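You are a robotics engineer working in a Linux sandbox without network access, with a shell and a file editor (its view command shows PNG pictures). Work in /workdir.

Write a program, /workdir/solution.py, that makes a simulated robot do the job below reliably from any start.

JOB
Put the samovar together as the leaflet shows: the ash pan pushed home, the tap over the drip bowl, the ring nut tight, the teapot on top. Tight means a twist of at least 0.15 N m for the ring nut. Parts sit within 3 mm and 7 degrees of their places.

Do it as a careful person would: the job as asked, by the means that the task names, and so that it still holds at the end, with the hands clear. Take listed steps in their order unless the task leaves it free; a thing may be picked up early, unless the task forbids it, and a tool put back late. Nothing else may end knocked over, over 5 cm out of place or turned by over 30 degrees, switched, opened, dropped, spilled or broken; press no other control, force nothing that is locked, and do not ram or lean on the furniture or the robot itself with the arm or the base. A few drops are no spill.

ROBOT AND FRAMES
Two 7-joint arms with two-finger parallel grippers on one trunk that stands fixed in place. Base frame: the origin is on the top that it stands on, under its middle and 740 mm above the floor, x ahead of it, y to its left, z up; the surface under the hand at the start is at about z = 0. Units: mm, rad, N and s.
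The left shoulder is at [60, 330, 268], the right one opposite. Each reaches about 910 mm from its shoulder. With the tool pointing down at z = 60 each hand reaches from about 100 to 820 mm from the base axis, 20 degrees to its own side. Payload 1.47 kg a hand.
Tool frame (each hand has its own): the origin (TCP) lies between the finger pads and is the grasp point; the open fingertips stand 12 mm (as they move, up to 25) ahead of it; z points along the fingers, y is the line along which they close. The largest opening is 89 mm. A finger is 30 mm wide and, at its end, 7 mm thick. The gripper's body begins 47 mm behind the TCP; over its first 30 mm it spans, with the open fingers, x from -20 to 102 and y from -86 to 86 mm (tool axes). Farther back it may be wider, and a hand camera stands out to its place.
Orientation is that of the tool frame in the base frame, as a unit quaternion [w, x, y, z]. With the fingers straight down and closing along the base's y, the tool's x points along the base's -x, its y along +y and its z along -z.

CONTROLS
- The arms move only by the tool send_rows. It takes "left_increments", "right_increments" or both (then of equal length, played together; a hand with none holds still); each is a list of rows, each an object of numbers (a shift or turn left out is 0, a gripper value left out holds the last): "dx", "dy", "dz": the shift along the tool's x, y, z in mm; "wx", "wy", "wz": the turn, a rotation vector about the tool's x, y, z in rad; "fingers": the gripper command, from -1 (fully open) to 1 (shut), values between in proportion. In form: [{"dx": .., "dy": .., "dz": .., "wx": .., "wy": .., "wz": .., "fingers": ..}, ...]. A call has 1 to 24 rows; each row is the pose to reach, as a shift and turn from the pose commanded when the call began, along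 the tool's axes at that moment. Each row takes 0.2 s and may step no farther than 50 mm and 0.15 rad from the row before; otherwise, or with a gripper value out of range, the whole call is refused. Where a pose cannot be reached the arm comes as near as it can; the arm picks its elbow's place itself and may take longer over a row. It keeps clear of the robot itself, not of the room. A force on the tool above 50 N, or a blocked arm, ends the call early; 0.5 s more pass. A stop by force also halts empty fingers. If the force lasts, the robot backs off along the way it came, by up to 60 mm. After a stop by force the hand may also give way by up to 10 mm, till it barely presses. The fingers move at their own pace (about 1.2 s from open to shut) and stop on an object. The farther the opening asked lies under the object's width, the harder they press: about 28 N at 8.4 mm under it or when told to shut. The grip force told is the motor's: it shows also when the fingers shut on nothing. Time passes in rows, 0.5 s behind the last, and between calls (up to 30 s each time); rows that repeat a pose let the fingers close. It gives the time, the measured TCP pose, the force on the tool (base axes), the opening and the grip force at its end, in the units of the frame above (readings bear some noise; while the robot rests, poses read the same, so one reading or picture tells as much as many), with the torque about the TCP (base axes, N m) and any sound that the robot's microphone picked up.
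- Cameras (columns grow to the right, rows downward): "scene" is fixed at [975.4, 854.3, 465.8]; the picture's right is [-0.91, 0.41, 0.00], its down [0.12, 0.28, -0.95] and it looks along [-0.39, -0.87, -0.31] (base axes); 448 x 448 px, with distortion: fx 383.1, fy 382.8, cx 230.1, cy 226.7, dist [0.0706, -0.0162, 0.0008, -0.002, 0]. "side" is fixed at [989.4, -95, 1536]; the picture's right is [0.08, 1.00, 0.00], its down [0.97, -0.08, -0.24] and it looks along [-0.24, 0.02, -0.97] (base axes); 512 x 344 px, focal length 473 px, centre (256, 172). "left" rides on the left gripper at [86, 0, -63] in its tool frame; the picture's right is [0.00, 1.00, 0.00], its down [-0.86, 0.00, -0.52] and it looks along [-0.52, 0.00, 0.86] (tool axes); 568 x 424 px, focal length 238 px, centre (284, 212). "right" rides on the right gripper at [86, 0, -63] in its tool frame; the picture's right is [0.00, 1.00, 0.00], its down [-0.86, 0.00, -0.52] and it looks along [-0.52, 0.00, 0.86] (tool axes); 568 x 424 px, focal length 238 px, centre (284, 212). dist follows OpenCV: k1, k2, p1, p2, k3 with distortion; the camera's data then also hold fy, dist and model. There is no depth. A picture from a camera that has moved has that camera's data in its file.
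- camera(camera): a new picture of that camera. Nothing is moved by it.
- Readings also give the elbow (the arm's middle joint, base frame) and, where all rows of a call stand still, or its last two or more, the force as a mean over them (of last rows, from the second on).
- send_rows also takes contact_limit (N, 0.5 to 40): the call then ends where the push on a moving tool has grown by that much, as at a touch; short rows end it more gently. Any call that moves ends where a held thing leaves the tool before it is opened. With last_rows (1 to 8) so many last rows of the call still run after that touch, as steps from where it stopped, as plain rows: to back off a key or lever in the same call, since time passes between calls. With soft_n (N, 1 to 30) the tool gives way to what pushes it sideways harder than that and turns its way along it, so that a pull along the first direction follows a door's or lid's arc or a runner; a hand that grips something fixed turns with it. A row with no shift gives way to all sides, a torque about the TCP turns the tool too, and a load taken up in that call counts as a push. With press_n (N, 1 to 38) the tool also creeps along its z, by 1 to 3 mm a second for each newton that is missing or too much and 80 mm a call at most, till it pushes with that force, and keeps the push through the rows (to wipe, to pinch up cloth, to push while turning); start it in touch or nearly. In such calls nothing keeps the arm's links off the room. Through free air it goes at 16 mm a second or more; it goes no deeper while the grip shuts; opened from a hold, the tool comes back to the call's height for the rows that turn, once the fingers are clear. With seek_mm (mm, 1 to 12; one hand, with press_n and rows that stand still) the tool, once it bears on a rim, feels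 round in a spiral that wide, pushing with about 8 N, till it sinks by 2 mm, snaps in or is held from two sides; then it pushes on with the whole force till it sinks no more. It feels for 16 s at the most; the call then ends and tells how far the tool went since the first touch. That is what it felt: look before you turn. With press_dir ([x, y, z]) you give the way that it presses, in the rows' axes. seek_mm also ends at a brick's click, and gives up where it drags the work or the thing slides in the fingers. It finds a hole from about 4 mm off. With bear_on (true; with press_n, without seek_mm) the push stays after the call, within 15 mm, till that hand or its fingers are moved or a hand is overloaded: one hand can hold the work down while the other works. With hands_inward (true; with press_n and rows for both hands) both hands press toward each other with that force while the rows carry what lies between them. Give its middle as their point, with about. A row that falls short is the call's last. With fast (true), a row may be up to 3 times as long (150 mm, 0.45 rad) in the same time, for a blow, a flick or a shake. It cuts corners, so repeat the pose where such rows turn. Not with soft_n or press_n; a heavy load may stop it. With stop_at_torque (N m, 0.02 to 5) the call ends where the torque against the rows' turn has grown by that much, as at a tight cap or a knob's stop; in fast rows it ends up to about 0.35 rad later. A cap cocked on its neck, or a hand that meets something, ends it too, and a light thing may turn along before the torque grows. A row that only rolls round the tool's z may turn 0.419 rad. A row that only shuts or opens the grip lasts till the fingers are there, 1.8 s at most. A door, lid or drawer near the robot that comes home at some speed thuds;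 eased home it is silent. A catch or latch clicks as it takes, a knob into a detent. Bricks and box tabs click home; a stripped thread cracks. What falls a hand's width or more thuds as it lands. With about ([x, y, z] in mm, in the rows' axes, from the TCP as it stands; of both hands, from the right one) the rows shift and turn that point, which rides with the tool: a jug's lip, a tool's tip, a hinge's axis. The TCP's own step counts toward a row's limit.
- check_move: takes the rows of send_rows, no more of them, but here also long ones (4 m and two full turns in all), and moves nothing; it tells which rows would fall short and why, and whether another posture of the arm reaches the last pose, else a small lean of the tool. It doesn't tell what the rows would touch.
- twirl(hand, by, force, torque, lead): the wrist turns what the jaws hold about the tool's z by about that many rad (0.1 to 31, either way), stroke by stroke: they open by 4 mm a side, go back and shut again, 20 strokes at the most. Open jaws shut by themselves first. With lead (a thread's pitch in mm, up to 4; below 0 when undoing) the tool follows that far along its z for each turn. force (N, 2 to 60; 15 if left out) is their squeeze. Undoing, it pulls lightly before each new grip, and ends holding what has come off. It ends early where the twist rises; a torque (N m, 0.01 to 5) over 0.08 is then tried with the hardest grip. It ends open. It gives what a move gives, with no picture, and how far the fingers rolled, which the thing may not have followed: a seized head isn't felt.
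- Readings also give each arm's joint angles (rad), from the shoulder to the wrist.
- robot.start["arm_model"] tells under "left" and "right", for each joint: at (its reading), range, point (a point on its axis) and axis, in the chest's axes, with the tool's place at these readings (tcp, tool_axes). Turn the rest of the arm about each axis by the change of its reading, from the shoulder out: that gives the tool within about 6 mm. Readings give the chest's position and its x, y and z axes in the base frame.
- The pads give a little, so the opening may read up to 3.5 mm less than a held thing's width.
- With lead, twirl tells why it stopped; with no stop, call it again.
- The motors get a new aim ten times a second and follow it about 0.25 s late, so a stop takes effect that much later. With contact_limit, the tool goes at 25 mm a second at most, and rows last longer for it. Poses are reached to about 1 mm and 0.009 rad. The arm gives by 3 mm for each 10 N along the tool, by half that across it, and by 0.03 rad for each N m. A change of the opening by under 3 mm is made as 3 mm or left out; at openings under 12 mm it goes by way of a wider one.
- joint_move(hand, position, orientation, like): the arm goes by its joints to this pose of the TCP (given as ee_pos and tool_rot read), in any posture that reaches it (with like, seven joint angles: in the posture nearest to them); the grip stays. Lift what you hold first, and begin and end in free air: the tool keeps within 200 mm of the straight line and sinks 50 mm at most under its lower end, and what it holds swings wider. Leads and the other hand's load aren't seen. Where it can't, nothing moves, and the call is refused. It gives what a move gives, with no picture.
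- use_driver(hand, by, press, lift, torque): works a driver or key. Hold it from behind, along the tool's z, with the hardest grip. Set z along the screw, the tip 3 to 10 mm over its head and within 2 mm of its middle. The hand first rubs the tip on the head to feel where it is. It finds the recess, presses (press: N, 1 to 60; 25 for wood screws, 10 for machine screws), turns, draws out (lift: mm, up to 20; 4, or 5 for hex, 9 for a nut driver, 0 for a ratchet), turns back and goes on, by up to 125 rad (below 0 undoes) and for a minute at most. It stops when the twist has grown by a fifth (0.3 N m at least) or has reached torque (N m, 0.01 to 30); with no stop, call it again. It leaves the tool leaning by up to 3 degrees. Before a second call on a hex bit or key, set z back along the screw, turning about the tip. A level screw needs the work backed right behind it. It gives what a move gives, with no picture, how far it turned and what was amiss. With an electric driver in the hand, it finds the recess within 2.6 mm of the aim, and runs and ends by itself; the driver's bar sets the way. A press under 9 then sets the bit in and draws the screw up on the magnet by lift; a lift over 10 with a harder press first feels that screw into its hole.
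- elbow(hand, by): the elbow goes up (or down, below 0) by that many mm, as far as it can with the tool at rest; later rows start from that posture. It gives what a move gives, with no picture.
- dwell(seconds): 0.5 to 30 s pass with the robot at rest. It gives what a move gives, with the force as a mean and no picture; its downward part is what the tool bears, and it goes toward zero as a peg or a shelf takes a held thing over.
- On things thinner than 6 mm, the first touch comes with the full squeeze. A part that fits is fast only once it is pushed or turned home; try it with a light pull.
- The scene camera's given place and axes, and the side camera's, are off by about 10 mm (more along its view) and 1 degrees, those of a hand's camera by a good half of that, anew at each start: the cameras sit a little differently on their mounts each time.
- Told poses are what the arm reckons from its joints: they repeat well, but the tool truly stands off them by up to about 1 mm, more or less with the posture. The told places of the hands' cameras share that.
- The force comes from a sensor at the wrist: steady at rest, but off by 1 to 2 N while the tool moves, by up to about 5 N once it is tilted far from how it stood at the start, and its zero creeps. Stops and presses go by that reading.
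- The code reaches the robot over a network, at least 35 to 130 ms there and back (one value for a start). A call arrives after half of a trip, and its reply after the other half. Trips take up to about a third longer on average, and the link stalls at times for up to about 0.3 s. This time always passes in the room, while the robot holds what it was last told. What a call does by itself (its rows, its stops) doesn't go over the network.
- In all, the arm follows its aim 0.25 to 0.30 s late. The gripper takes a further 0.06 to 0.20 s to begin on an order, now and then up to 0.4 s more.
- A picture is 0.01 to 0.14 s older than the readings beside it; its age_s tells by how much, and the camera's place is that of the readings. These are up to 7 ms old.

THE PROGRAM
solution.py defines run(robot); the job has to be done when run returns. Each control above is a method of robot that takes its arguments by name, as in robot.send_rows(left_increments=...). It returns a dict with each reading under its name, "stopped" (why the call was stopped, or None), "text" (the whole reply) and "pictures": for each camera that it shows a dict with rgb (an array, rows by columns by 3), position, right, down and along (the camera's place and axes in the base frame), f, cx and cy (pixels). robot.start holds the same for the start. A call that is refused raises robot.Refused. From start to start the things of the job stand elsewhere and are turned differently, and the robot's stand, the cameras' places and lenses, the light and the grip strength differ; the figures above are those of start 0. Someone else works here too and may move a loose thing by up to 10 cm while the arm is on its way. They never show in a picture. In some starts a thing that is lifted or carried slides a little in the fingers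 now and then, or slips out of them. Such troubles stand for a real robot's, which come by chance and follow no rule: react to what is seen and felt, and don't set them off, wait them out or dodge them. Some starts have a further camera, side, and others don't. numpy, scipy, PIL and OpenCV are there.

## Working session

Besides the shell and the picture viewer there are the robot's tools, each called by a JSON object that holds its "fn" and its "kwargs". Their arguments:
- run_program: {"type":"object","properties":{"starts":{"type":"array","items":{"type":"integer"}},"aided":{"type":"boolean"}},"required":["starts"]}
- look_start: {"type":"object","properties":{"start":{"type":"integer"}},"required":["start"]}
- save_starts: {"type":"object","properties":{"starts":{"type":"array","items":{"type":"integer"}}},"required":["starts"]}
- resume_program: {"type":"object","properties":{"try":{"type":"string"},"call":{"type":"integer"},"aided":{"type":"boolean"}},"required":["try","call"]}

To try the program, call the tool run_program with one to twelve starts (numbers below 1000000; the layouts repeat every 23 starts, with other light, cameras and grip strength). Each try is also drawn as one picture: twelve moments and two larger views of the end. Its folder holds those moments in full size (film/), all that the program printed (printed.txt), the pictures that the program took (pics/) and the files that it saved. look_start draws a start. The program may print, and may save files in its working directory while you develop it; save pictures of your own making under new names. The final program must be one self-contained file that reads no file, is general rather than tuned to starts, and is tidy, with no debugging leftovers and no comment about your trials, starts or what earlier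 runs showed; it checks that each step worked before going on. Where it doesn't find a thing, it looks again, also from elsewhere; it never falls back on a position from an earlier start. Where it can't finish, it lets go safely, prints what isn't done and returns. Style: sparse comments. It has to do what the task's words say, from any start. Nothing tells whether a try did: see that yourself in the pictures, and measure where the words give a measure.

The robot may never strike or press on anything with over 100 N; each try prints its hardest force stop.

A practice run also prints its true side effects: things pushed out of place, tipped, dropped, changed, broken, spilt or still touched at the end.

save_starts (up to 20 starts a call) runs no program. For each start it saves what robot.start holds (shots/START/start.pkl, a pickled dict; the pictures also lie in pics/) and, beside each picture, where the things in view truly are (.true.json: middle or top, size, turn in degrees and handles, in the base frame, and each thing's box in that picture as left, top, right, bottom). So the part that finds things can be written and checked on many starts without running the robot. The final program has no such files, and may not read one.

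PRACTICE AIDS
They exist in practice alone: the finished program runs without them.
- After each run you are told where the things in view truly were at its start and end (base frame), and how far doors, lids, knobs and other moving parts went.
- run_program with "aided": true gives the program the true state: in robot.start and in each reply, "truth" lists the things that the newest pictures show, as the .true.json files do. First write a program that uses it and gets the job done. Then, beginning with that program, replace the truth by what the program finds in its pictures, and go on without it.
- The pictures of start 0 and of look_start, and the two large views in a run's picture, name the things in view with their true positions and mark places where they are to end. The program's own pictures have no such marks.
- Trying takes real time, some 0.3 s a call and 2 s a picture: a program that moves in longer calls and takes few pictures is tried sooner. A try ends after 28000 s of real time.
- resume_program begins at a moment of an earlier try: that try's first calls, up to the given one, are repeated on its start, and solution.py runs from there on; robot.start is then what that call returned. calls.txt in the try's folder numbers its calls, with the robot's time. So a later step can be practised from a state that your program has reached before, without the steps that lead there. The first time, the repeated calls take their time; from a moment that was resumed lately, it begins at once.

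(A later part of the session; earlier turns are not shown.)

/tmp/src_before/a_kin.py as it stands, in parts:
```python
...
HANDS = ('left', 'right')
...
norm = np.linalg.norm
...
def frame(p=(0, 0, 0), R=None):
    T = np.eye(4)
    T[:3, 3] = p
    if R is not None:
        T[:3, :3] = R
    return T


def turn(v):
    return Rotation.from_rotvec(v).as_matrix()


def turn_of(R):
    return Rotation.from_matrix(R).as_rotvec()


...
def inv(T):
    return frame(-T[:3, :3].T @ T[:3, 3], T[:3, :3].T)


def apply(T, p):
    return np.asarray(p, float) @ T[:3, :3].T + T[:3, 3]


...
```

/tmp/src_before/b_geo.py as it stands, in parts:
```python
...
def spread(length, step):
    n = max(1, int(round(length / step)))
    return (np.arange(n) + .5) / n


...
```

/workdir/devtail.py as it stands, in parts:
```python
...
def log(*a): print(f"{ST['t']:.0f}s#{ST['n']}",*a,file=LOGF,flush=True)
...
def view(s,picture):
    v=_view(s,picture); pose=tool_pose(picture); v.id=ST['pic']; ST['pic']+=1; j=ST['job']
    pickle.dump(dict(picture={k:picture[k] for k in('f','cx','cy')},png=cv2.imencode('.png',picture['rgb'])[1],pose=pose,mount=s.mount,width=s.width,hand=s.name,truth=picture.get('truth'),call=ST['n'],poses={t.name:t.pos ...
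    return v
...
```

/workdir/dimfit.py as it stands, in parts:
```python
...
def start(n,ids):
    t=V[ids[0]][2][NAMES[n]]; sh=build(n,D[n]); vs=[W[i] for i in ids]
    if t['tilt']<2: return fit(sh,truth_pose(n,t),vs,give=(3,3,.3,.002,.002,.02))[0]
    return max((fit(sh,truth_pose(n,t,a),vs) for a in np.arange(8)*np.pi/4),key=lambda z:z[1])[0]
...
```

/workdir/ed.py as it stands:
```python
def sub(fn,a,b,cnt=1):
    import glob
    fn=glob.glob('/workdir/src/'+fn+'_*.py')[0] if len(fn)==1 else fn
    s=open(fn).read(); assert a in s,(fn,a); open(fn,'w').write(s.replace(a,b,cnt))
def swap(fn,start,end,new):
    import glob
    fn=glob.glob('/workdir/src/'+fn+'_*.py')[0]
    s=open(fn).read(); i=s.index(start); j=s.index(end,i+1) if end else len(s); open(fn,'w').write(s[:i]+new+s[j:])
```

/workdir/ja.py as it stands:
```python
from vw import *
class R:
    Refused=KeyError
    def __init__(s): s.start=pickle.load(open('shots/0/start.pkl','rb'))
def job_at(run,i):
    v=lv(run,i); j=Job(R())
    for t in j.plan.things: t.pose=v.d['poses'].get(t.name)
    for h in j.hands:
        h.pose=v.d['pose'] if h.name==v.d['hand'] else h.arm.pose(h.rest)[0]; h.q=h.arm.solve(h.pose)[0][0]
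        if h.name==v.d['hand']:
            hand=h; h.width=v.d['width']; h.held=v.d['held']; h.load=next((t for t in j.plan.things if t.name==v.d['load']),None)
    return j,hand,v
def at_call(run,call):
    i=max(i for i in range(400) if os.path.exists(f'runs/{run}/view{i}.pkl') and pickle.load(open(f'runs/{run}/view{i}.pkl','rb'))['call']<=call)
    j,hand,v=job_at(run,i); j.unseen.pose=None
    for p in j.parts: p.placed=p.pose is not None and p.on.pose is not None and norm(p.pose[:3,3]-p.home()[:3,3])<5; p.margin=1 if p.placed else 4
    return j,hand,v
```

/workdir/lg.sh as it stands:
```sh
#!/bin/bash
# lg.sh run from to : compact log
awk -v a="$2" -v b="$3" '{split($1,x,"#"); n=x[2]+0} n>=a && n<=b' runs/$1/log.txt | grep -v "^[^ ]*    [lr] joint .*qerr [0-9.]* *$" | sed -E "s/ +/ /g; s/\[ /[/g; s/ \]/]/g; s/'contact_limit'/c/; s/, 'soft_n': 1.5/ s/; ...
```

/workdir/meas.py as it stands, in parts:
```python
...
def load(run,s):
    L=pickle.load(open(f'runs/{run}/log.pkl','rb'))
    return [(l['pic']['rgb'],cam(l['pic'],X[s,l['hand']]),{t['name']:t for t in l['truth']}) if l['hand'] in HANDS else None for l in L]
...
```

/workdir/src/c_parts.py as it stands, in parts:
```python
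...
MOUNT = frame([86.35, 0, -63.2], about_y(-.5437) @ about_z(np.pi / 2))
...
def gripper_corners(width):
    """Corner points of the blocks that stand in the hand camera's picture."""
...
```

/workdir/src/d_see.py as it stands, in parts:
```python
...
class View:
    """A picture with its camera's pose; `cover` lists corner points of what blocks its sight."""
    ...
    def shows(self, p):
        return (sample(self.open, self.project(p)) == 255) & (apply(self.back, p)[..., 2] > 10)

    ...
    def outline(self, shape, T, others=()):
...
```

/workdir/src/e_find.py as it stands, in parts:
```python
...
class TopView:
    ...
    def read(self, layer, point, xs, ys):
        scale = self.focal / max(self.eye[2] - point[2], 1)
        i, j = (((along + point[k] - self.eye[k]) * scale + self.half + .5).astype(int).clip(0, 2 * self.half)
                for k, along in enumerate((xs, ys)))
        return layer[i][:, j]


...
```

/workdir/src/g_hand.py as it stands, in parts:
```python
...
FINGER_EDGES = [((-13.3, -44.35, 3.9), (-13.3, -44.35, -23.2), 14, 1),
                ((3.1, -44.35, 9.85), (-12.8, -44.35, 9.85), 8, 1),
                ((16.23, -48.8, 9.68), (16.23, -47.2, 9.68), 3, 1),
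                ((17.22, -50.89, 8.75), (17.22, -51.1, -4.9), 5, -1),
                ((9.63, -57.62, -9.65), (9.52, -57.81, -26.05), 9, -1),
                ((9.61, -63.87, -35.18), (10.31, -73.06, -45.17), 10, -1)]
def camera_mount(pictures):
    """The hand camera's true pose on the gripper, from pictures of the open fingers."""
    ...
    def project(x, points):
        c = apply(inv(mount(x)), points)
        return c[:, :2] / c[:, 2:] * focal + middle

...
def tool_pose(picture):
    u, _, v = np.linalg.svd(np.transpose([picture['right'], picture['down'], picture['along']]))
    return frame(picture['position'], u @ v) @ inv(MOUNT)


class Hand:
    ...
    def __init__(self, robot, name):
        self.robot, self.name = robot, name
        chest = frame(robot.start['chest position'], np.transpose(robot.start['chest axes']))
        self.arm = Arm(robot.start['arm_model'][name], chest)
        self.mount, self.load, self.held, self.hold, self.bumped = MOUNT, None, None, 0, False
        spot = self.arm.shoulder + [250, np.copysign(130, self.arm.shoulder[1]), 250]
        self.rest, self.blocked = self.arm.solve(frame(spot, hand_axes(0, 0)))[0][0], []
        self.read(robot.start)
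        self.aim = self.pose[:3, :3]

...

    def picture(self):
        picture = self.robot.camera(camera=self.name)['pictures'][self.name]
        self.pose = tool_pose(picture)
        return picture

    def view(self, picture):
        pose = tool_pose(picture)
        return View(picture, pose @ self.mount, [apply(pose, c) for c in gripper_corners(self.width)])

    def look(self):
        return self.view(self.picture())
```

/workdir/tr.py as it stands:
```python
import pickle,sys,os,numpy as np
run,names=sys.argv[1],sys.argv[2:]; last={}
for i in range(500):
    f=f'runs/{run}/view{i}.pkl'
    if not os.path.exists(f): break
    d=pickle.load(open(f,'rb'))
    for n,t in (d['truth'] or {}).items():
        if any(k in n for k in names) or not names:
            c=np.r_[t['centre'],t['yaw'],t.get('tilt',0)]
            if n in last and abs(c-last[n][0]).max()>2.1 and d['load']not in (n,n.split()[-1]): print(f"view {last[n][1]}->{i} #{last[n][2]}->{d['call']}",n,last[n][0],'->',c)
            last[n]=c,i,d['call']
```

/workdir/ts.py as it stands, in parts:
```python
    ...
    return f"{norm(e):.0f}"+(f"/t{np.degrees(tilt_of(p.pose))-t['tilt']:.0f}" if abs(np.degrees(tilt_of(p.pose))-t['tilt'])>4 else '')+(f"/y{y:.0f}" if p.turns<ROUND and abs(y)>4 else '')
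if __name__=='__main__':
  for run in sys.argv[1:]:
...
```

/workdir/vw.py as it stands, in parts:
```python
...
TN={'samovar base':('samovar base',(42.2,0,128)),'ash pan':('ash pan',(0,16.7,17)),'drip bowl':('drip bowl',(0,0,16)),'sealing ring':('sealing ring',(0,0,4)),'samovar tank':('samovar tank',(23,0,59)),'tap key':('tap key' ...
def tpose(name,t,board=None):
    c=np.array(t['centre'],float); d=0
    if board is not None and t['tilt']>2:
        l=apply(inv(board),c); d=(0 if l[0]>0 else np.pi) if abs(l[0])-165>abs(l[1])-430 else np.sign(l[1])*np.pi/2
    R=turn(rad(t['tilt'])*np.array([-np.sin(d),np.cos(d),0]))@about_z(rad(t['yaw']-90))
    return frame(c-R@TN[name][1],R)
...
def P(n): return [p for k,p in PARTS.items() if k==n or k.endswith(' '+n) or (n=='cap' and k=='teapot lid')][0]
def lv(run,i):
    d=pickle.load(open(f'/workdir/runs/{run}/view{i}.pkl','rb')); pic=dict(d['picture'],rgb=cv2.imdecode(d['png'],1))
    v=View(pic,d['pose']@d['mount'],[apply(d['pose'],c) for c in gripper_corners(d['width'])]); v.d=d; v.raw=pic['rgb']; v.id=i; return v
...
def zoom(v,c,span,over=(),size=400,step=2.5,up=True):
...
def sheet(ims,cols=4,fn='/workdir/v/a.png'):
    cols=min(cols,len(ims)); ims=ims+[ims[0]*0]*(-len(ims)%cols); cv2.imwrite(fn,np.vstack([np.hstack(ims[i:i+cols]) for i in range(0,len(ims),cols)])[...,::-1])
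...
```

```bash
cd /workdir; ls runs/016_start4021/film; python3 -c "
from PIL import Image; import glob
for f in sorted(glob.glob('runs/016_start4021/film/*.png'))[:3]: print(f,Image.open(f).size)"; ls runs/016_start4021/pics | head -8; grep -h "blocked" runs/01*/log.txt | cut -c1-250 | head
```

```text
00_0s.png
01_28s.png
02_92s.png
03_122s.png
04_153s.png
05_192s.png
06_269s.png
07_337s.png
08_421s.png
09_529s.png
10_741s.png
11_834s.png
runs/016_start4021/film/00_0s.png (640, 400)
runs/016_start4021/film/01_28s.png (640, 400)
runs/016_start4021/film/02_92s.png (640, 400)
000_left.json
000_left.png
000_right.json
000_right.png
000_scene.json
000_scene.png
000_side.json
000_side.png
675s#126    r send_ [ 4.8 -0.6  0.9] {'contact_limit': 5} at [ 653.1 -122.1   64. ] F [ 0.   0.  -1.4] w 57.1 24.5  stopped in row 16 (right hand): the arm was blocked; the commanded pose is now the measured one 
677s#127    r send_ [-1.2 -0.2  6.5] {'contact_limit': 6} at [ 652.2 -118.8   71.1] F [ 0.5 -0.2 -2.8] w 57.1 24.6  stopped in row 2 (right hand): the arm was blocked (upper arm on something outside); the commanded pose is now the measured one 
677s#128    r send_ [ 1.5 -3.5  2.4]  at [ 653.3 -121.2   73.7] F [ 0.3  0.  -1.1] w 57.1 25.4  stopped in row 2 (right hand): the arm was blocked (upper arm on something outside); the commanded pose is now the measured one 
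679s#130    r send_ [-0.9  0.6  9.1] {'contact_limit': 5} at [ 650.3 -119.2   89.7] F [ 0.   0.  -1.1] w 57.1 25.5  stopped in row 1 (right hand): the arm was blocked (upper arm on something outside); the commanded pose is now the measured one 
680s#131    r send_ [-8.5 -0.7 32.3] {'contact_limit': 6} at [ 649.7 -116.3   93.3] F [ 0.1  0.3 -1.4] w 57.1 25.1  stopped in row 2 (right hand): the arm was blocked (upper arm on something outside); the commanded pose is now the measured one 
682s#132    r send_ [-4.7 -3.7 24.8]  at [ 647.2 -114.3  109.4] F [ 0.2  0.  -1.2] w 57.1 24.7  stopped in row 2 (right hand): the arm was blocked (upper arm on something outside); the commanded pose is now the measured one 
683s#134    r send_ [-10.4  -6.7  44. ] {'contact_limit': 5} at [ 648.4 -113.2  114.9] F [ 0.2 -0.1 -1.3] w 57.1 24.7  stopped in row 2 (right hand): the arm was blocked (upper arm on something outside); the commanded pose is now the measured one 
684s#135    r send_ [-12.4  -4.8  57.8] {'contact_limit': 6} at [ 645.8 -110.8  130.1] F [ 0.   0.1 -1.3] w 57.1 24.9  stopped in row 2 (right hand): the arm was blocked (upper arm on something outside); the commanded pose is now the measured one 
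686s#136    r send_ [-12.9  -7.3  61.4]  at [ 643.5 -109.   148.3] F [ 0.1 -0.2 -1.1] w 57.1 25.3  stopped in row 2 (right hand): the arm was blocked (upper arm on something outside); the commanded pose is now the measured one 
688s#138    r send_ [-17.3  -4.1  82.9] {'contact_limit': 5} at [ 641.6 -106.7  168.3] F [-0.2  0.1 -1.1] w 57.1 25.3  stopped in row 3 (right hand): the arm was blocked (upper arm on something outside); the commanded pose is now the measured one 
```

View /workdir/runs/016_start4021/film/09_529s.png

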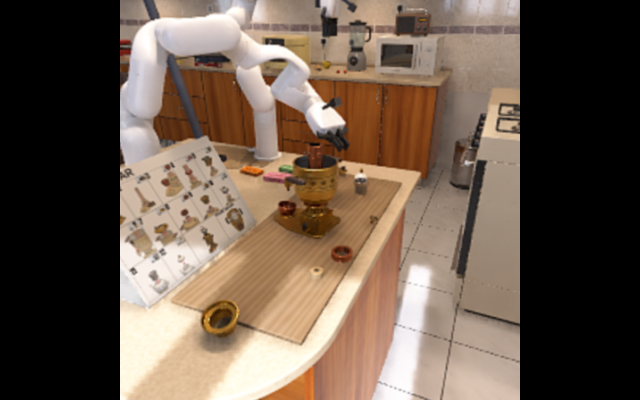

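```bash
cd /workdir; export OMP_NUM_THREADS=1 OPENBLAS_NUM_THREADS=1; for r in 010_start2088 014_start2088; do grep -A9 "grasp samovar base" runs/$r/log.txt | sed -E 's/ +/ /g' | cut -c1-130 | grep -v "fit\|contact_limit"; done; grep -h "samovar base" truth_all.txt | head -30 | cut -c1-100
```

```text
112s#42 grasp samovar base right (real 1332 cpu 155)
136s#45 r send_ [0 0 0] at [ 695. -162.1 267.6] F [ 0.8 -0.2 0.3] w 38.4 24.2 
138s#46 r send_ [ 3.9 -0.1 -14.5] at [ 694.5 -161.9 278.3] F [ 0. 0.5 -15.3] w 38.4 23.7 
142s#47 r send_ [ 11.6 -0.3 -43.5] at [ 694.9 -161.7 326.7] F [ 0.5 0.3 -14.8] w 38.4 24.2 
142s#48 set_down right (real 1489 cpu 163)
146s#49 r joint at [ 576.6 -136.7 297. ] F [-0.1 0.2 -0.1] w 30.0 0.1 qerr 0.04 stopped (right hand): the held thing left the tool
148s#50 r send_ [0 0 0] at [ 575.8 -136.6 293. ] F [0.3 0.6 0.9] w 50.2 0.3 
--
266s#66 grasp samovar base right (real 3885 cpu 428)
304s#69 r send_ [0 0 0] at [ 600.8 -135.4 262.8] F [-0.5 -0.7 0.4] w 38.4 23.4 
307s#70 r send_ [ 0. -0. -15.] at [ 600.8 -134.4 277.6] F [ -0.6 0.1 -14.9] w 38.4 24.3 
309s#71 r send_ [ 0. -0. -45.] at [ 601.2 -134.9 323.3] F [ -0.4 0.2 -14.5] w 38.4 23.7 
  samovar base           [592.0, -75.0, 140.0] [140.0, 195.0, 256.0] 90.0 0 [12.0, 268.0] {}
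  samovar base           [593.0, -125.0, 140.0] [140.0, 195.0, 256.0] 90.0 0 [12.0, 268.0] {}
  samovar base           [643.0, -25.0, 140.0] [140.0, 195.0, 256.0] 90.0 0 [12.0, 268.0] {}
  samovar base           [594.0, -135.0, 140.0] [140.0, 195.0, 256.0] 90.0 0 [12.0, 268.0] {}
  samovar base           [542.0, -75.0, 140.0] [140.0, 195.0, 256.0] 90.0 0 [12.0, 268.0] {}
  samovar base           [592.0, 175.0, 140.0] [140.0, 195.0, 256.0] 90.0 0 [12.0, 268.0] {}
  samovar base           [593.0, -118.0, 140.0] [140.0, 195.0, 256.0] 90.0 0 [12.0, 268.0] {}
  samovar base           [593.0, -125.0, 140.0] [140.0, 195.0, 256.0] 90.0 0 [12.0, 268.0] {}
  samovar base           [592.0, -125.0, 140.0] [140.0, 195.0, 256.0] 90.0 0 [12.0, 268.0] {}
  samovar base           [592.0, -175.0, 140.0] [140.0, 195.0, 256.0] 90.0 0 [12.0, 268.0] {}
  samovar base           [543.0, -175.0, 140.0] [140.0, 195.0, 256.0] 90.0 0 [12.0, 268.0] {}
  samovar base           [543.0, -175.0, 140.0] [140.0, 195.0, 256.0] 90.0 0 [12.0, 268.0] {}
  samovar base           [542.0, -125.0, 140.0] [140.0, 195.0, 256.0] 90.0 0 [12.0, 268.0] {}
  samovar base           [593.0, -175.0, 140.0] [140.0, 195.0, 256.0] 90.0 0 [12.0, 268.0] {}
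  samovar base           [503.0, -83.0, 140.0] [140.0, 195.0, 256.0] -82.0 0 [12.0, 268.0] {}
  samovar base           [549.0, -171.0, 140.0] [140.0, 195.0, 256.0] 90.0 0 [12.0, 268.0] {}
  samovar base           [554.0, -80.0, 140.0] [140.0, 195.0, 256.0] 89.0 0 [12.0, 268.0] {}
  samovar base           [593.0, -75.0, 140.0] [140.0, 195.0, 256.0] 90.0 0 [12.0, 268.0] {}
  samovar base           [697.0, -205.0, 140.0] [140.0, 195.0, 256.0] -1.0 0 [12.0, 268.0] {}
  samovar base           [488.0, -167.0, 140.0] [140.0, 195.0, 256.0] -98.0 0 [12.0, 268.0] {}
  samovar base           [479.0, -60.0, 140.0] [140.0, 195.0, 256.0] 89.0 0 [12.0, 268.0] {}
  samovar base           [646.0, -173.0, 140.0] [140.0, 195.0, 256.0] 90.0 0 [12.0, 268.0] {}
  samovar base           [598.0, -121.0, 140.0] [140.0, 195.0, 256.0] 91.0 0 [12.0, 268.0] {}grep: runs/014_start2088/log.txt: No such file or directory
```

```bash
cd /workdir; export OMP_NUM_THREADS=1 OPENBLAS_NUM_THREADS=1; cat cal.py; cat > t.py <<'E'
from vw import *
for run in sorted(glob.glob('runs/01[56]*')):
    run=run[5:]; out=[]
    for i in (0,8):
        v=lv(run,i); D=inv(MOUNT)@v.d['mount']; out.append(f"{v.d['hand'][0]} {D[:3,3]} {np.degrees(turn_of(D[:3,:3]))} f{v.focal:.0f}")
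    print(run,*out)
E
python3 t.py
```

```text
from vw import *
IDX=pickle.load(open('idx.pkl','rb'))
def pick(name,point,maxd,n,cond=lambda d:True,held=False,seed=0):
    """[(view, pose, occluders)] of close views of that point of the part"""
    p=P(name); out=[]
    for d in IDX:
        t=(d['truth'] or {}).get(TN[p.name][0])
        if not t or d['poses'].get(p.name) is None or not cond(d) or (d['load']==p.name)!=held or t.get('tilt',0)>(3 if held else 1): continue
        T=tpose(p.name,dict(t,tilt=0))
        if held: T=shifted(d['pose']@d['held'],0)
        if norm(apply(T,TN[p.name][1])-t['centre'])>3.5 or norm(apply(d['poses'][p.name],TN[p.name][1])-t['centre'])>4 and not held: continue
        c=apply(inv(d['pose']@d['mount']),apply(T,point))
        if c[2]>0 and abs(c[0])<.9*c[2] and -.7*c[2]<c[1]<.6*c[2] and norm(c)<maxd: out.append((d,T))
    rng=np.random.default_rng(seed); out=[out[k] for k in rng.permutation(len(out))[:n]]; res=[]
    for d,T in out:
        v=lv(d['run'],d['i']); oth=[(PARTS[k].shape,d['pose']@d['held'] if k==d['load'] else S) for k,S in d['poses'].items() if S is not None and k in PARTS and k not in(p.name,'board')]
        oth=[(s,S) for s,S in oth if norm(apply(S,s.centre)-apply(T,point))<s.radius+maxd]
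        v.held=held; res.append([v,T,oth])
    return res
def sc(sh,data,b):
    f=t=0
    for v,T,oth in data:
        p,ta,w=v.outline(sh,T,oth)
        if len(p): f+=w@v.edges(p,ta,b)[2]; t+=w.sum()
    return f,t
def repose(sh,data,give,blurs):
    for row in data:
        v,T,oth=row; row[1]=fit([(sh,T)],[v],oth,(1.5,1.5,.7,.02,.02,.02) if v.held else give,blurs)[0]@T
def calibrate(build,d,data,give=(2,2,.3,.002,.002,.01),passes=((1.6,.5),(1.1,.5),(.9,.25),(.8,.25))):
    mk=lambda d:Shape(30,a=build(**d)); d=dict(d); d0=dict(d)
    repose(mk(d),data,give,(3,2,1.3))
    for b,st in passes:
        def val(d):
            f,t=sc(mk(d),data,b); return f-.3*t-.1*len(data)*sum((d[k]-d0[k])**2 for k in d)
        best=val(d)
        for k in d:
            for sg in(1,-1):
                moved=False
                while True:
                    e=dict(d); e[k]+=sg*st; x=val(e)
                    if x>best+.3: best,d,moved=x,e,True
                    else: break
                if moved: break
        repose(mk(d),data,give,(1.3,.8)); f,t=sc(mk(d),data,.8); print(d,round(f/t,3),flush=True)
    return mk(d)
def gallery(sh,data,point,span,n=6,size=400,cols=3):
    ims=[]
    for v,T,oth in data[:n]:
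        v2=zoom(v,apply(T,point),span,[(sh,T)],size=size,step=span/22); ims.append(v2)
    sheet(ims,cols)
015_start3013 l [ 4.5 -2.7 -5.3] [-0.1  0.5 -0.1] f238 r [-1.4 -0.8  9.3] [ 0.4 -0.1  0. ] f238
015_start3017 l [-1.  -9.4  1.4] [ 0.7  0.5 -0.4] f238 r [-3.7 -2.3 -6.2] [0.1 0.5 0. ] f238
015_start3022 l [ 1.9 -0.4  2.6] [-0.1  0.   0.4] f238 r [-2.9  0.7  8. ] [ 0.2 -0.1  0. ] f238
016_start4003 l [  2.8  -2.3 -12.6] [0.7 0.  0.2] f238 r [-7.3  6.3  2.4] [0.7 0.1 0.1] f238
016_start4007 l [  2.   -0.9 -14.4] [-0.4  0.2 -0.1] f238 r [ 3.   0.8 -7. ] [ 0.2  0.  -0.5] f238
016_start4008 l [-0.7 -3.4 -2.3] [0.1 0.4 0.2] f238 r [5.6 0.3 2.6] [-0.3 -0.5  0.1] f238
016_start4010 l [ 1.  -1.2  9.6] [ 0.8 -0.7  0.5] f238 r [-1.8  5.5  9.6] [ 0.   0.3 -0.7] f238
016_start4016 l [ 1.2 -5.  -3.7] [-0.3 -0.5  0.2] f238 r [-1.7 -0.4  1. ] [-0.   0.4 -0.4] f238
016_start4017 l [ 0.3 -2.6  8.3] [ 0.3 -0.   0.1] f238 r [ 4.  -6.4 -0.1] [-0.2 -0.2  0. ] f238
016_start4020 l [-0.9 -1.2  3.8] [-0.1 -0.1  0.2] f238 r [ 4.4  0.4 -6.4] [-1.5  0.2  0.1] f238
016_start4021 l [-1.6  6.3 -3.1] [-0.  -0.2  0.1] f238 r [-2.   4.7 -8.7] [-0.3 -0.3  0.3] f238
```

```bash
cd /workdir; export OMP_NUM_THREADS=1 OPENBLAS_NUM_THREADS=1; cat bm.py | head -40; cat > t.py <<'E'
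from vw import *
run='016_start4021'
vs=[lv(run,i) for i in range(8)]
print([v.d['width'] for v in vs],[v.d['hand'] for v in vs])
edges = [(np.add(a, t * np.subtract(b, a)) * [1, m, 1]) for a, b, count, dark in FINGER_EDGES for m in (1, -1) for t in spread(count, 1)]
ims=[]
for v in (vs[0],vs[3],vs[5]):
    u=v.project(apply(v.d['pose'],edges)); im=cv2.resize((255*(v.raw[200:,:]/255)**.55).astype(np.uint8),None,fx=2,fy=2,interpolation=cv2.INTER_CUBIC)
    for q in (u-[0,200])*2+.5: cv2.circle(im,(int(q[0]+.5),int(q[1]+.5)),1,(0,255,0),-1)
    ims.append(im)
sheet(ims[:2],1)
E
python3 t.py
```

```text
from ja import *
import collections
C=pickle.load(open('bm.pkl','rb'))
J=Job(R()); J.unseen.pose=None
def setup(c,phys=False):
    vs=[lv(c['run'],c['i']+k) for k in range(3)]; j=J; hand=j.hands[0]
    for t in j.plan.things: t.pose=vs[1].d['poses'].get(t.name)
    j.unseen.pose=None
    part=next(p for p in j.parts if p.name==c['part']); k=j.parts.index(part)
    for n,p in enumerate(j.parts): p.placed=n<k
    hand.load=part; hand.held=vs[0].d['held'].copy(); hand.hold=0
    if phys:
        dz=12-j.base.pose[2,3]
        for p in j.assembly(): p.pose=upright(p.pose[:3,3]+dz*UP,yaw_of(p.pose)) if p is j.base else upright([*p.pose[:2,3],p.home()[2,3]],yaw_of(p.pose))
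        T=vs[0].d['poses'][part.name]; low=apply(T,part.shape.skin)[:,2].min()
        hand.held=inv(vs[0].d['pose'])@raised(vs[0].d['pose']@hand.held,(12*(low>6)-low) if low<16 else 0)
    return j,hand,part,vs
def at(hand,v): hand.pose=v.d['pose']; hand.width=v.d['width']
def score(c,part,heldT,onT):
    tip=np.array([0,-32,0.]) if part.name=='ash pan' else np.zeros(3)
    t=tpose(part.name,dict(c['t'],tilt=0)); o=tpose(part.on.name,dict(c['o'],tilt=0))
    if c['t']['tilt']>2: tip=np.array(TN[part.name][1],float)
    if part.turns>1: tip=np.array([0,0,TN[part.name][1][2]])
    e=(apply(heldT,tip)-apply(t,tip))-(apply(onT,part.at)-apply(o,part.at))
    if part.name=='ash pan': e=(e@o[:3,0])*o[:3,0]
    return e
def bench(est,parts=None,show=2.2,**kw):
    E=collections.defaultdict(list)
    for c in C:
        if parts and not any(c['part'].endswith(p) for p in parts): continue
        try: e=est(c,**kw)
        except Setback: e=np.array([9.,9,9])
        E[c['part']].append((norm(e[:2]),c['run'][-4:],c['i']+2))
    for p,v in E.items():
        a=np.array([x[0] for x in v]); print(f"{p:13s} n={len(a)} med {np.median(a):.2f} mean {np.minimum(a,4).mean():.2f} ",*[f"{r}/{i}:{e:.1f}" for e,r,i in v if e>show])
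    print('ALL %.3f'%np.mean([min(x[0],4) for v in E.values() for x in v]),flush=True)
def current(c,phys=True,n=2,held=None,anchor=False):
    j,hand,part,vs=setup(c,phys); place,entry=part.lead_in(); h0=hand.held.copy()
    for v in vs:
        at(hand,v); T,m=j.refit(part,[v],held or HELD,hand.pose@(h0 if anchor else hand.held),blurs=WIDE); hand.held=inv(hand.pose)@T; part.pose=T; v.load=[]
[88.7, 88.7, 88.7, 88.7, 88.7, 88.7, 88.7, 88.7] ['left', 'left', 'left', 'left', 'left', 'left', 'left', 'left']
```

View /workdir/v/a.png

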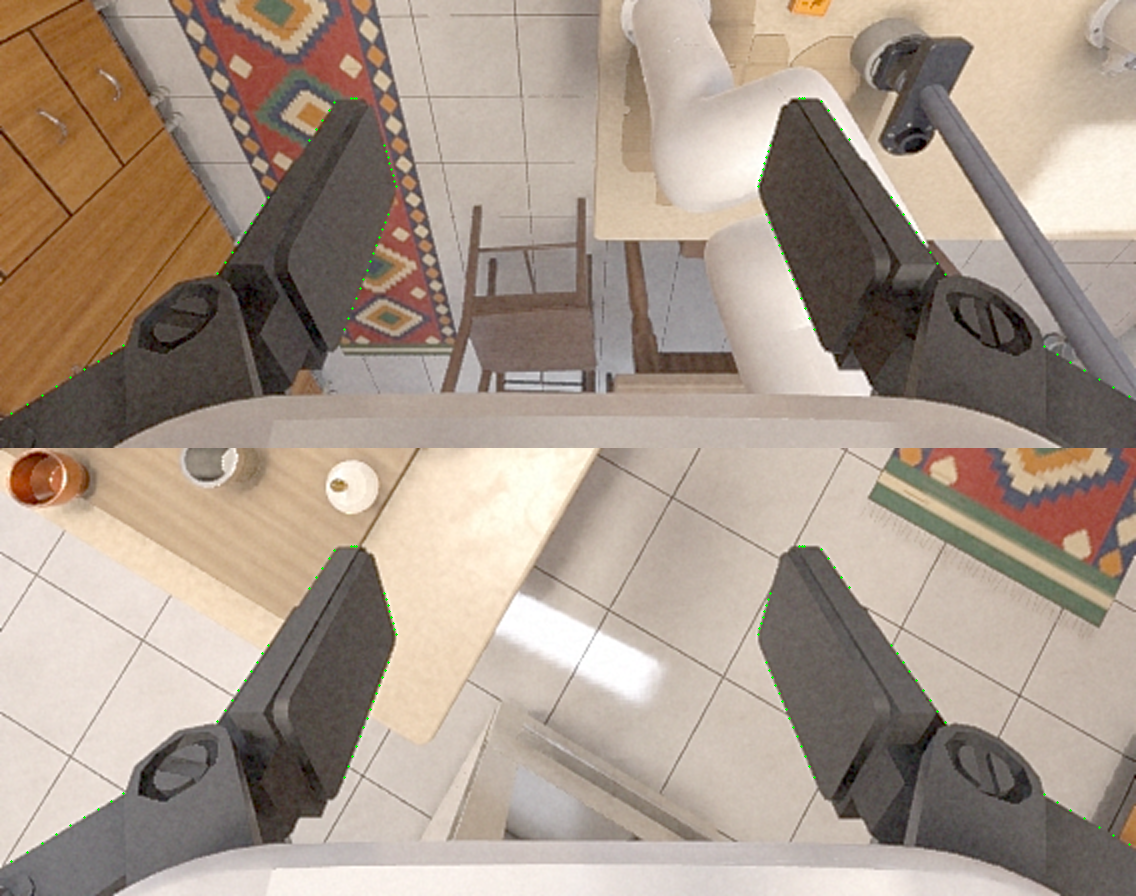

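```bash
cd /workdir; export OMP_NUM_THREADS=1 OPENBLAS_NUM_THREADS=1; cat > mt.py <<'E'
from vw import *
def true_mount(run,hand,maxn=26):
    data=[]
    for i in range(200):
        f=f'runs/{run}/view{i}.pkl'
        if not os.path.exists(f): break
        d=pickle.load(open(f,'rb'))
        if d['hand']!=hand or d['load'] or not d['truth']: continue
        v=lv(run,i); objs=[]
        for n,k in TN.items():
            t=d['truth'].get(k[0])
            if t and n!='leaflet' and t.get('tilt',0)<1 and t['centre'][2]<145 and (n=='samovar base' or t['centre'][2]<75):
                T=tpose(n,dict(t,tilt=0))
                if abs(T[2,3]-12)<2: T[2,3]=12; objs.append((PARTS[n].shape,T))
        data.append((v,objs))
        if len(data)>=maxn: break
    m0=data[0][0].d['mount']; x=np.zeros(6)
    def place(x):
        for v,_ in data:
            C=v.d['pose']@m0@frame(x[:3],turn(x[3:]/100)); v.eye,v.back=C[:3,3],inv(C)
    for b in (4,3,2,1.3,1,1):
        place(x); obs=[]
        for v,objs in data:
            for k,(sh,T) in enumerate(objs):
                if not v.shows(apply(T,sh.centre)[None])[0]: continue
                p,t,w=v.outline(sh,T,objs[:k]+objs[k+1:])
                if len(p):
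                    n,o,s=v.edges(p,t,b); obs.append((v,p,v.project(p)+n*o[:,None],n,np.sqrt(w*s)))
        def res(x):
            place(x); return np.concatenate([((v.project(p)-u)*n).sum(1)*w for v,p,u,n,w in obs])
        x=x+1.3*(least_squares(res,x).x-x)
    return x
if __name__=='__main__':
  for run in sys.argv[1:]:
    out=[]
    for h in HANDS:
        x=true_mount(run,h); out.append(f'{h[0]} {x[:3]} {np.degrees(x[3:]/100).round(2).tolist()}')
    print(run,*out,flush=True)
E
time python3 mt.py 016_start4021 016_start4003 016_start4007 016_start4008 016_start4010 016_start4016 016_start4017 016_start4020 015_start3013 015_start3017 015_start3022
```

```text
016_start4021 l [0.2 5.  0.9] [0.14, -0.11, 0.05] r [-0.2  1.  -1. ] [0.19, 0.13, 0.07]
016_start4003 l [-0.4  0.4  0.9] [0.12, 0.11, -0.18] r [-1.2 -0.6  0.4] [-0.2, 0.18, -0.32]
016_start4007 l [-0.2  1.  -0.4] [0.15, -0.01, 0.01] r [ 0.5  0.3 -0. ] [0.17, -0.13, 0.03]
016_start4008 l [0.5 0.4 1. ] [0.06, -0.16, 0.07] r [ 0.3 -0.3 -0.4] [-0.0, -0.14, 0.12]
016_start4010 l [-0.4  0.6  0.9] [0.03, 0.01, 0.03] r [0.5 0.1 0.3] [-0.18, 0.06, 0.11]
016_start4016 l [0.7 0.2 1. ] [0.02, -0.09, -0.09] r [-0.8  0.7  0.7] [0.08, 0.21, -0.22]
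016_start4017 l [-0.4  0.8  1.5] [0.07, 0.02, -0.01] r [-0.3 -0.4  0.5] [-0.06, 0.07, -0.06]
016_start4020 l [-0.5 -0.3  2.5] [-0.09, -0.01, 0.17] r [-0.2  0.6 -0.1] [0.17, -0.09, 0.18]
015_start3013 l [-0.3  0.5  0.8] [-0.0, 0.06, -0.06] r [1.1 0.4 0.1] [0.07, -0.21, 0.07]
015_start3017 l [ 0.5 -0.1  1. ] [-0.01, -0.13, 0.07] r [-0.7  0.6  0.4] [0.08, 0.16, -0.1]
015_start3022 l [-0.1  0.8  0.7] [0.16, 0.11, -0.33] r [-0.3  0.6  0.2] [0.24, 0.05, 0.09]
real	1m52.565s
user	1m47.416s
sys	0m1.120s
```

```bash
cd /workdir; export OMP_NUM_THREADS=1 OPENBLAS_NUM_THREADS=1; cat > t.py <<'E'
from mt import *
run='016_start4021'
print(lv(run,33).d['pose'][:3,3], json.load(open(f'runs/{run}/pics/000_left.json')))
vs=[lv(run,i) for i in range(8)]
pics=[dict(v.d['picture'],rgb=v.raw) for v in vs]
m=camera_mount(pics); D=inv(MOUNT)@m; print(D[:3,3],np.degrees(turn_of(D[:3,:3])))
m2=m@frame([.2,5,.9])
edges = [(np.add(a, t * np.subtract(b, a)) * [1, m, 1]) for a, b, count, dark in FINGER_EDGES for m in (1, -1) for t in spread(count, 1)]
ims=[]
for v in (vs[3],):
  for x0 in (20,330):
    im=cv2.resize((255*(v.raw[230:410,x0:x0+200]/255)**.55).astype(np.uint8),None,fx=3,fy=3,interpolation=cv2.INTER_CUBIC)
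    for mm,c in ((m,(0,255,0)),(m2,(255,0,0))):
        C=v.d['pose']@mm; v.back=inv(C); u=v.project(apply(v.d['pose'],edges))
        for q in (u-[x0,230])*3+1: cv2.circle(im,(int(q[0]+.5),int(q[1]+.5)),1,c,-1)
    ims.append(im)
sheet(ims,2)
E
python3 t.py
```

```text
[676.  -34.9 119.2] {'position': [283.5, 114.1, 385.8], 'right': [-0.0007, 1.0, -0.0003], 'down': [0.8562, 0.0008, 0.5167], 'along': [0.5167, 0.0001, -0.8562], 'f': 237.5, 'cx': 284.0, 'cy': 212.0, 'age_s': 0.036}
[-1.6  6.3 -3.1] [-0.  -0.2  0.1]
```

View /workdir/v/a.png

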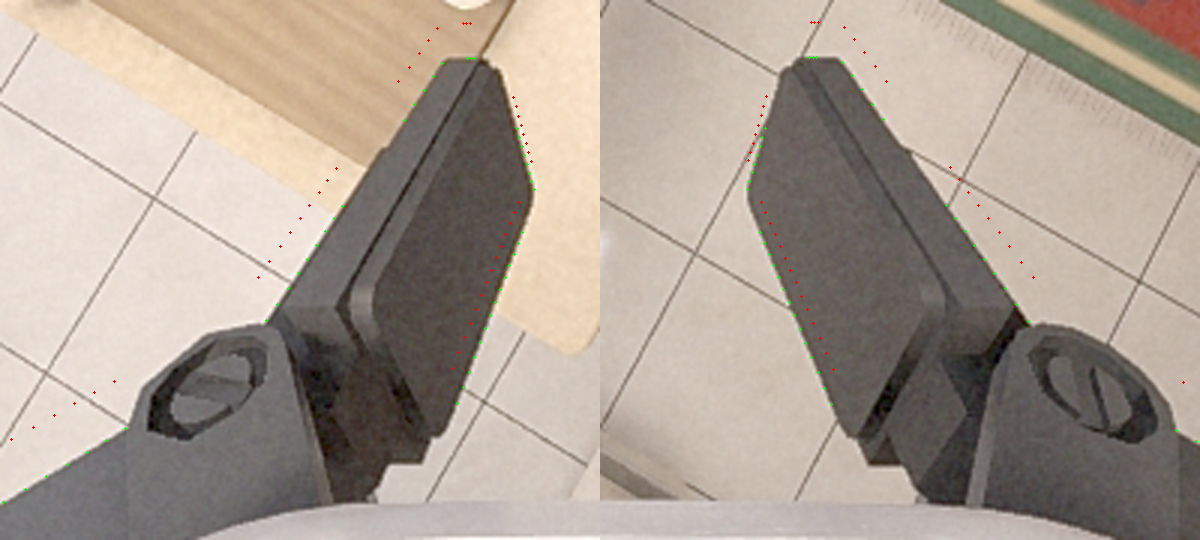

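```bash
cd /workdir; export OMP_NUM_THREADS=1 OPENBLAS_NUM_THREADS=1; cat > t.py <<'E'
from vw import *
import re
for f in sorted(glob.glob('shots/*/start.pkl'),key=lambda f:int(f.split('/')[1])):
    s=pickle.load(open(f,'rb')); out=[]
    for h in HANDS:
        w,x,y,z=s[h+'_tool_rot']; T=frame(s[h+'_ee_pos'],Rotation.from_quat([x,y,z,w]).as_matrix())
        D=inv(T)@tool_pose(s['pictures'][h]); 
        if norm(D[:3,3])>.5: out.append(f"{h} {D[:3,3]} {np.degrees(turn_of(D[:3,:3]))}")
    if out: print(f,out)
print(len(glob.glob('shots/*/start.pkl')))
for run in sorted(glob.glob('runs/01[056]*')):
    L=open(run+'/log.txt').read().split('\n'); at={}
    for l in L:
        m=re.match(r'\d+s#(\d+) +([lr]) \w+ .*? at \[(.*?)\]',l)
        if m: at[int(m[1])]=m[2],np.array(m[3].split(),float)
    E={'l':[],'r':[]}
    for i in range(300):
        if not os.path.exists(f'{run}/view{i}.pkl'): break
        d=pickle.load(open(f'{run}/view{i}.pkl','rb')); a=at.get(d['call']-1)
        if a and a[0]==d['hand'][0] and i>15: E[a[0]].append(d['pose'][:3,:3].T@(d['pose'][:3,3]-a[1]))
    print(run,*[f"{h} {np.median(e,0)} max {norm(e-np.median(e,0),axis=1).max():.1f}" for h,e in E.items() if e])
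E
python3 t.py
```

```text
shots/0/start.pkl ['right [0.2 0.6 0.2] [-0.1 -0.  -0.1]']
shots/1/start.pkl ['left [-0.3  0.3 -0.4] [ 0.  -0.1 -0. ]', 'right [-0.2 -0.6  0.1] [-0.  0. -0.]']
shots/2/start.pkl ['right [ 0.4 -0.1  0.4] [ 0.   0.1 -0. ]']
shots/3/start.pkl ['left [-1.1 -0.1 -0.4] [ 0.1 -0.  -0.1]']
shots/4/start.pkl ['left [-0.8  0.4 -0.2] [-0.   0.  -0.1]', 'right [ 0.2 -0.5  0.4] [-0.1  0.1 -0.1]']
shots/5/start.pkl ['left [-0.6  0.4 -0.4] [-0. -0. -0.]']
shots/6/start.pkl ['left [ 0.1  0.2 -0.6] [ 0.  -0.1  0. ]', 'right [-0.5  0.  -0.1] [-0. -0.  0.]']
shots/7/start.pkl ['right [ 0.4 -0.6  0.5] [0.  0.1 0. ]']
shots/8/start.pkl ['right [-0.4  0.5  0.3] [-0.1 -0.1 -0. ]']
shots/9/start.pkl ['left [ 0.4 -0.2 -0.4] [-0.   0.1  0. ]', 'right [-0.3  0.4  0. ] [0.  0.  0.1]']
shots/10/start.pkl ['left [ 0.4 -0.4 -0.4] [-0.1 -0.   0. ]', 'right [-0.2  0.9 -0. ] [-0.1 -0.  -0. ]']
shots/11/start.pkl ['right [-0.3  0.5  0.1] [-0.  -0.1  0.1]']
shots/12/start.pkl ['left [-0.5  0.1 -0.3] [0.1 0.  0.1]', 'right [-0.2 -0.9  0.1] [ 0.1 -0.   0.1]']
shots/13/start.pkl ['left [-0.7 -0.4 -0.3] [-0.1 -0.   0. ]']
shots/14/start.pkl ['left [-0.9  0.4 -0.4] [0. 0. 0.]', 'right [-0.2 -0.5  0.2] [-0.  0. -0.]']
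shots/15/start.pkl ['right [ 0.4 -0.2  0.5] [ 0.   0.1 -0. ]']
shots/16/start.pkl ['left [ 0.2 -0.2 -0.4] [ 0.  -0.  -0.1]', 'right [0.  0.9 0. ] [-0. -0. -0.]']
shots/17/start.pkl ['right [-0.2 -0.5  0.5] [ 0.  -0.   0.1]']
shots/18/start.pkl ['left [-0.4 -0.2 -0.5] [ 0.1 -0.  -0. ]', 'right [ 0.4 -0.2  0.3] [-0.  -0.   0.1]']
shots/19/start.pkl ['left [-2.   0.7  2.4] [0.  0.1 0.1]', 'right [-0.6 -0.6  0.2] [ 0. -0. -0.]']
shots/20/start.pkl ['left [ 0.2 -0.1 -0.5] [-0.1  0.  -0. ]', 'right [0.3 0.7 0.2] [-0.  0.  0.]']
shots/21/start.pkl ['right [ 0.6 -0.1  0.3] [-0.   0.1 -0.1]']
shots/22/start.pkl ['left [-0.5  0.1 -0.1] [0. 0. 0.]', 'right [-0.4 -0.6  0.3] [0.1 0.1 0. ]']
23
runs/010_start2070 l [-0.4 -0.2 -0.5] max 332.8 r [-0.  -0.3  0.2] max 332.8
runs/010_start2071 l [ 0.   0.  -0.4] max 1.0
runs/010_start2073 l [ 0.3  0.2 -0.2] max 1.4 r [-0.4 -0.2  0.2] max 1.6
runs/010_start2075 l [ 0.2 -0.1 -0.2] max 1.0 r [-0.5  0.2  0. ] max 0.9
runs/010_start2077 l [-0.1  0.4 -0.3] max 1.2 r [-0.2 -0.1  0.2] max 1.2
runs/010_start2079 r [-0.4  0.3  0.1] max 1.1
runs/010_start2080 r [-0.5 -0.2  0.1] max 1.4
runs/010_start2084 r [-1.2 -0.3  2.4] max 1.1
runs/010_start2088 l [ 0.1  0.5 -0.4] max 5.2 r [-0.2 -0.3  0.2] max 1.8
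runs/010_start2089 r [-0.5 -0.1  0.2] max 1.4
runs/010_start2090 l [-0.3  0.  -0.5] max 1.6 r [ 0.2 -0.   0.4] max 1.2
runs/010_start2092 l [-0.1 -0.  -0.2] max 0.7 r [0.  0.2 0.2] max 1.7
runs/015_start3013 l [-0.1  0.2 -0.3] max 1.0 r [-0.2 -0.2  0.2] max 1.2
runs/015_start3017 l [-0.1 -0.8 -0.7] max 333.0 r [-0.2  0.4  0.1] max 333.5
runs/015_start3022 r [-0.1 -0.3  0.1] max 1.4
runs/016_start4003 l [-0.  -0.6 -0.6] max 332.8 r [-0.2  0.4  0.1] max 332.9
runs/016_start4007 l [-0.8  0.5  0.8] max 1.4 r [-0.3 -0.3  0.1] max 2.2
runs/016_start4008 l [ 0.3 -0.2 -0.3] max 1.3 r [-0.5 -0.1  0.1] max 1.3
runs/016_start4010 l [ 0.5  0.2 -0.1] max 1.4 r [-0.5 -0.1  0.2] max 1.7
runs/016_start4016 l [-0.3 -0.8 -0.7] max 332.7 r [-0.2  0.3 -0.1] max 333.0
runs/016_start4017 l [ 0.2 -0.1 -0.2] max 0.9 r [-0.3  0.1  0.1] max 1.0
runs/016_start4020 r [-0.4  0.2  0.1] max 1.4
runs/016_start4021 l [4.1 0.1 2.2] max 1.4 r [-0.1 -0.1  0.3] max 2.0
```

```bash
cd /workdir; export OMP_NUM_THREADS=1 OPENBLAS_NUM_THREADS=1; python3 - <<'E'
from ed import *
swap('g',"    def picture(self):","    def look(self)",'''    def picture(self):
        picture = self.robot.camera(camera=self.name)['pictures'][self.name]
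        self.offsets.append(apply(inv(tool_pose(picture)), self.pose[:3, 3]))
        self.pose = self.pose_in(picture)
        return picture

    def pose_in(self, picture):
        """The tool's pose by the picture's data, less their steady offset from the arm's readings."""
        return tool_pose(picture) @ frame(np.median(self.offsets, 0))

    def view(self, picture):
        pose = self.pose_in(picture)
        return View(picture, pose @ self.mount, [apply(pose, c) for c in gripper_corners(self.width)])

''')
sub('g',"self.mount, self.load, self.held, self.hold, self.bumped = MOUNT, None, None, 0, False","self.mount, self.offsets = MOUNT, []\n        self.load, self.held, self.hold, self.bumped = None, None, 0, False")
sub('/workdir/devtail.py',"pose=tool_pose(picture)","pose=s.pose_in(picture)")
E
./lg.sh 016_start4007 228 270 170 | grep -v "(real"; python3 tr.py 016_start4007 key; cat > t.py <<'E'
from vw import *
run='016_start4007'; ims=[]
for i in range(200):
    d=pickle.load(open(f'runs/{run}/view{i}.pkl','rb'))
    if d['call']>270: break
    if d['call']>228:
        v=lv(run,i); T=d['poses']['tap key']; t=d['truth'].get('tap key')
        if t: ims.append(zoom(v,t['centre'],110,[(P('key').shape,T)] if T is not None else [],size=300,step=4))
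sheet(ims[:12],4)
E
python3 t.py
```

```text
415s#228 l [0.2 -0. -45.] at [644.2 -16.8 206.8] F [-0.3 0. -0.4] w 16.1 0.1 
415s#228 SETBACK insert the tap key slipped out
415s#228 mount tap key 
415s#228 locate tap key 
415s#228 search tap key 
430s#235 find tap key [654.5 -19.2 17.7] tilt 85 err [-0. 0.7 -2.1] tilt 85.1/80 yaw -41.3
430s#235 fetch tap key 
438s#236 inspect tap key left 
444s#241 settle tap key [69, 70] m=0.42 [654.4 -20.4 16.7] err [-0.3 0.1 -2.] tilt 82.6/80 yaw -33.7
449s#243 l [0 0 0] at [567. -29.1 102.9] F [-0.2 0. -0.5] w 45.9 0.0 
449s#244 settle tap key [69, 70, 71] m=0.40 [654.6 -20.3 16.3] err [0. 0. -2.1] tilt 82.1/80 yaw -33.0
449s#244 fit tap key [71] m=0.40 [655.1 -20.5 16.4] err [0.5 -0.2 -2.] tilt 82.1/80 yaw -33.0
449s#244 grasp tap key left 
452s#245 l [1.2 -0.9 34.6] {c: 8} at [589.3 -27.1 77.3] F [-0.1 0.2 -0.5] w 45.9 0.0 
454s#246 l [-0.9 0.5 36.1] {c: 6} at [611.5 -26.9 48.4] F [-0.3 0. -0.4] w 45.9 0.0 
456s#247 l [0 0 0] at [611.6 -27. 48.3] F [-0.3 0.1 -0.5] w 13.9 0.0 
458s#248 l [0 0 0] at [611.6 -26.9 48.3] F [-0.2 0. -0.6] w 45.9 0.1 
459s#249 l [-0.1 -0.1 -70.5] at [567.3 -28.4 103.7] F [-0.2 0. -0.3] w 45.9 0.0 
459s#249 SETBACK grasp the grip missed the tap key
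459s#249 mount tap key 
459s#249 fetch tap key 
459s#249 inspect tap key left 
467s#253 settle tap key [72, 73] m=0.40 [654.8 -19.6 17.8] err [0.1 0.5 -1.9] tilt 85.0/80 yaw -38.1
467s#253 SETBACK inspect the tap key is not where it was
467s#253 mount tap key 
467s#253 locate tap key 
467s#253 search tap key 
480s#261 find tap key [653.8 -19.7 16.6] tilt 83 err [-0.6 0.1 -2.5] tilt 83.4/80 yaw -45.0
480s#261 fetch tap key 
489s#263 inspect tap key left 
497s#268 settle tap key [77, 78] m=0.38 [654.8 -20.1 17.1] err [0.1 0.4 -1.8] tilt 83.2/80 yaw -34.0
497s#268 SETBACK inspect the tap key is not where it was
497s#268 mount tap key 
497s#268 locate tap key 
497s#268 search tap key 
view 65->66 #223->231 tap key [ 665.  -16.   99. -178.    0.] -> [ 630.  -28.   22. -161.   80.]
```

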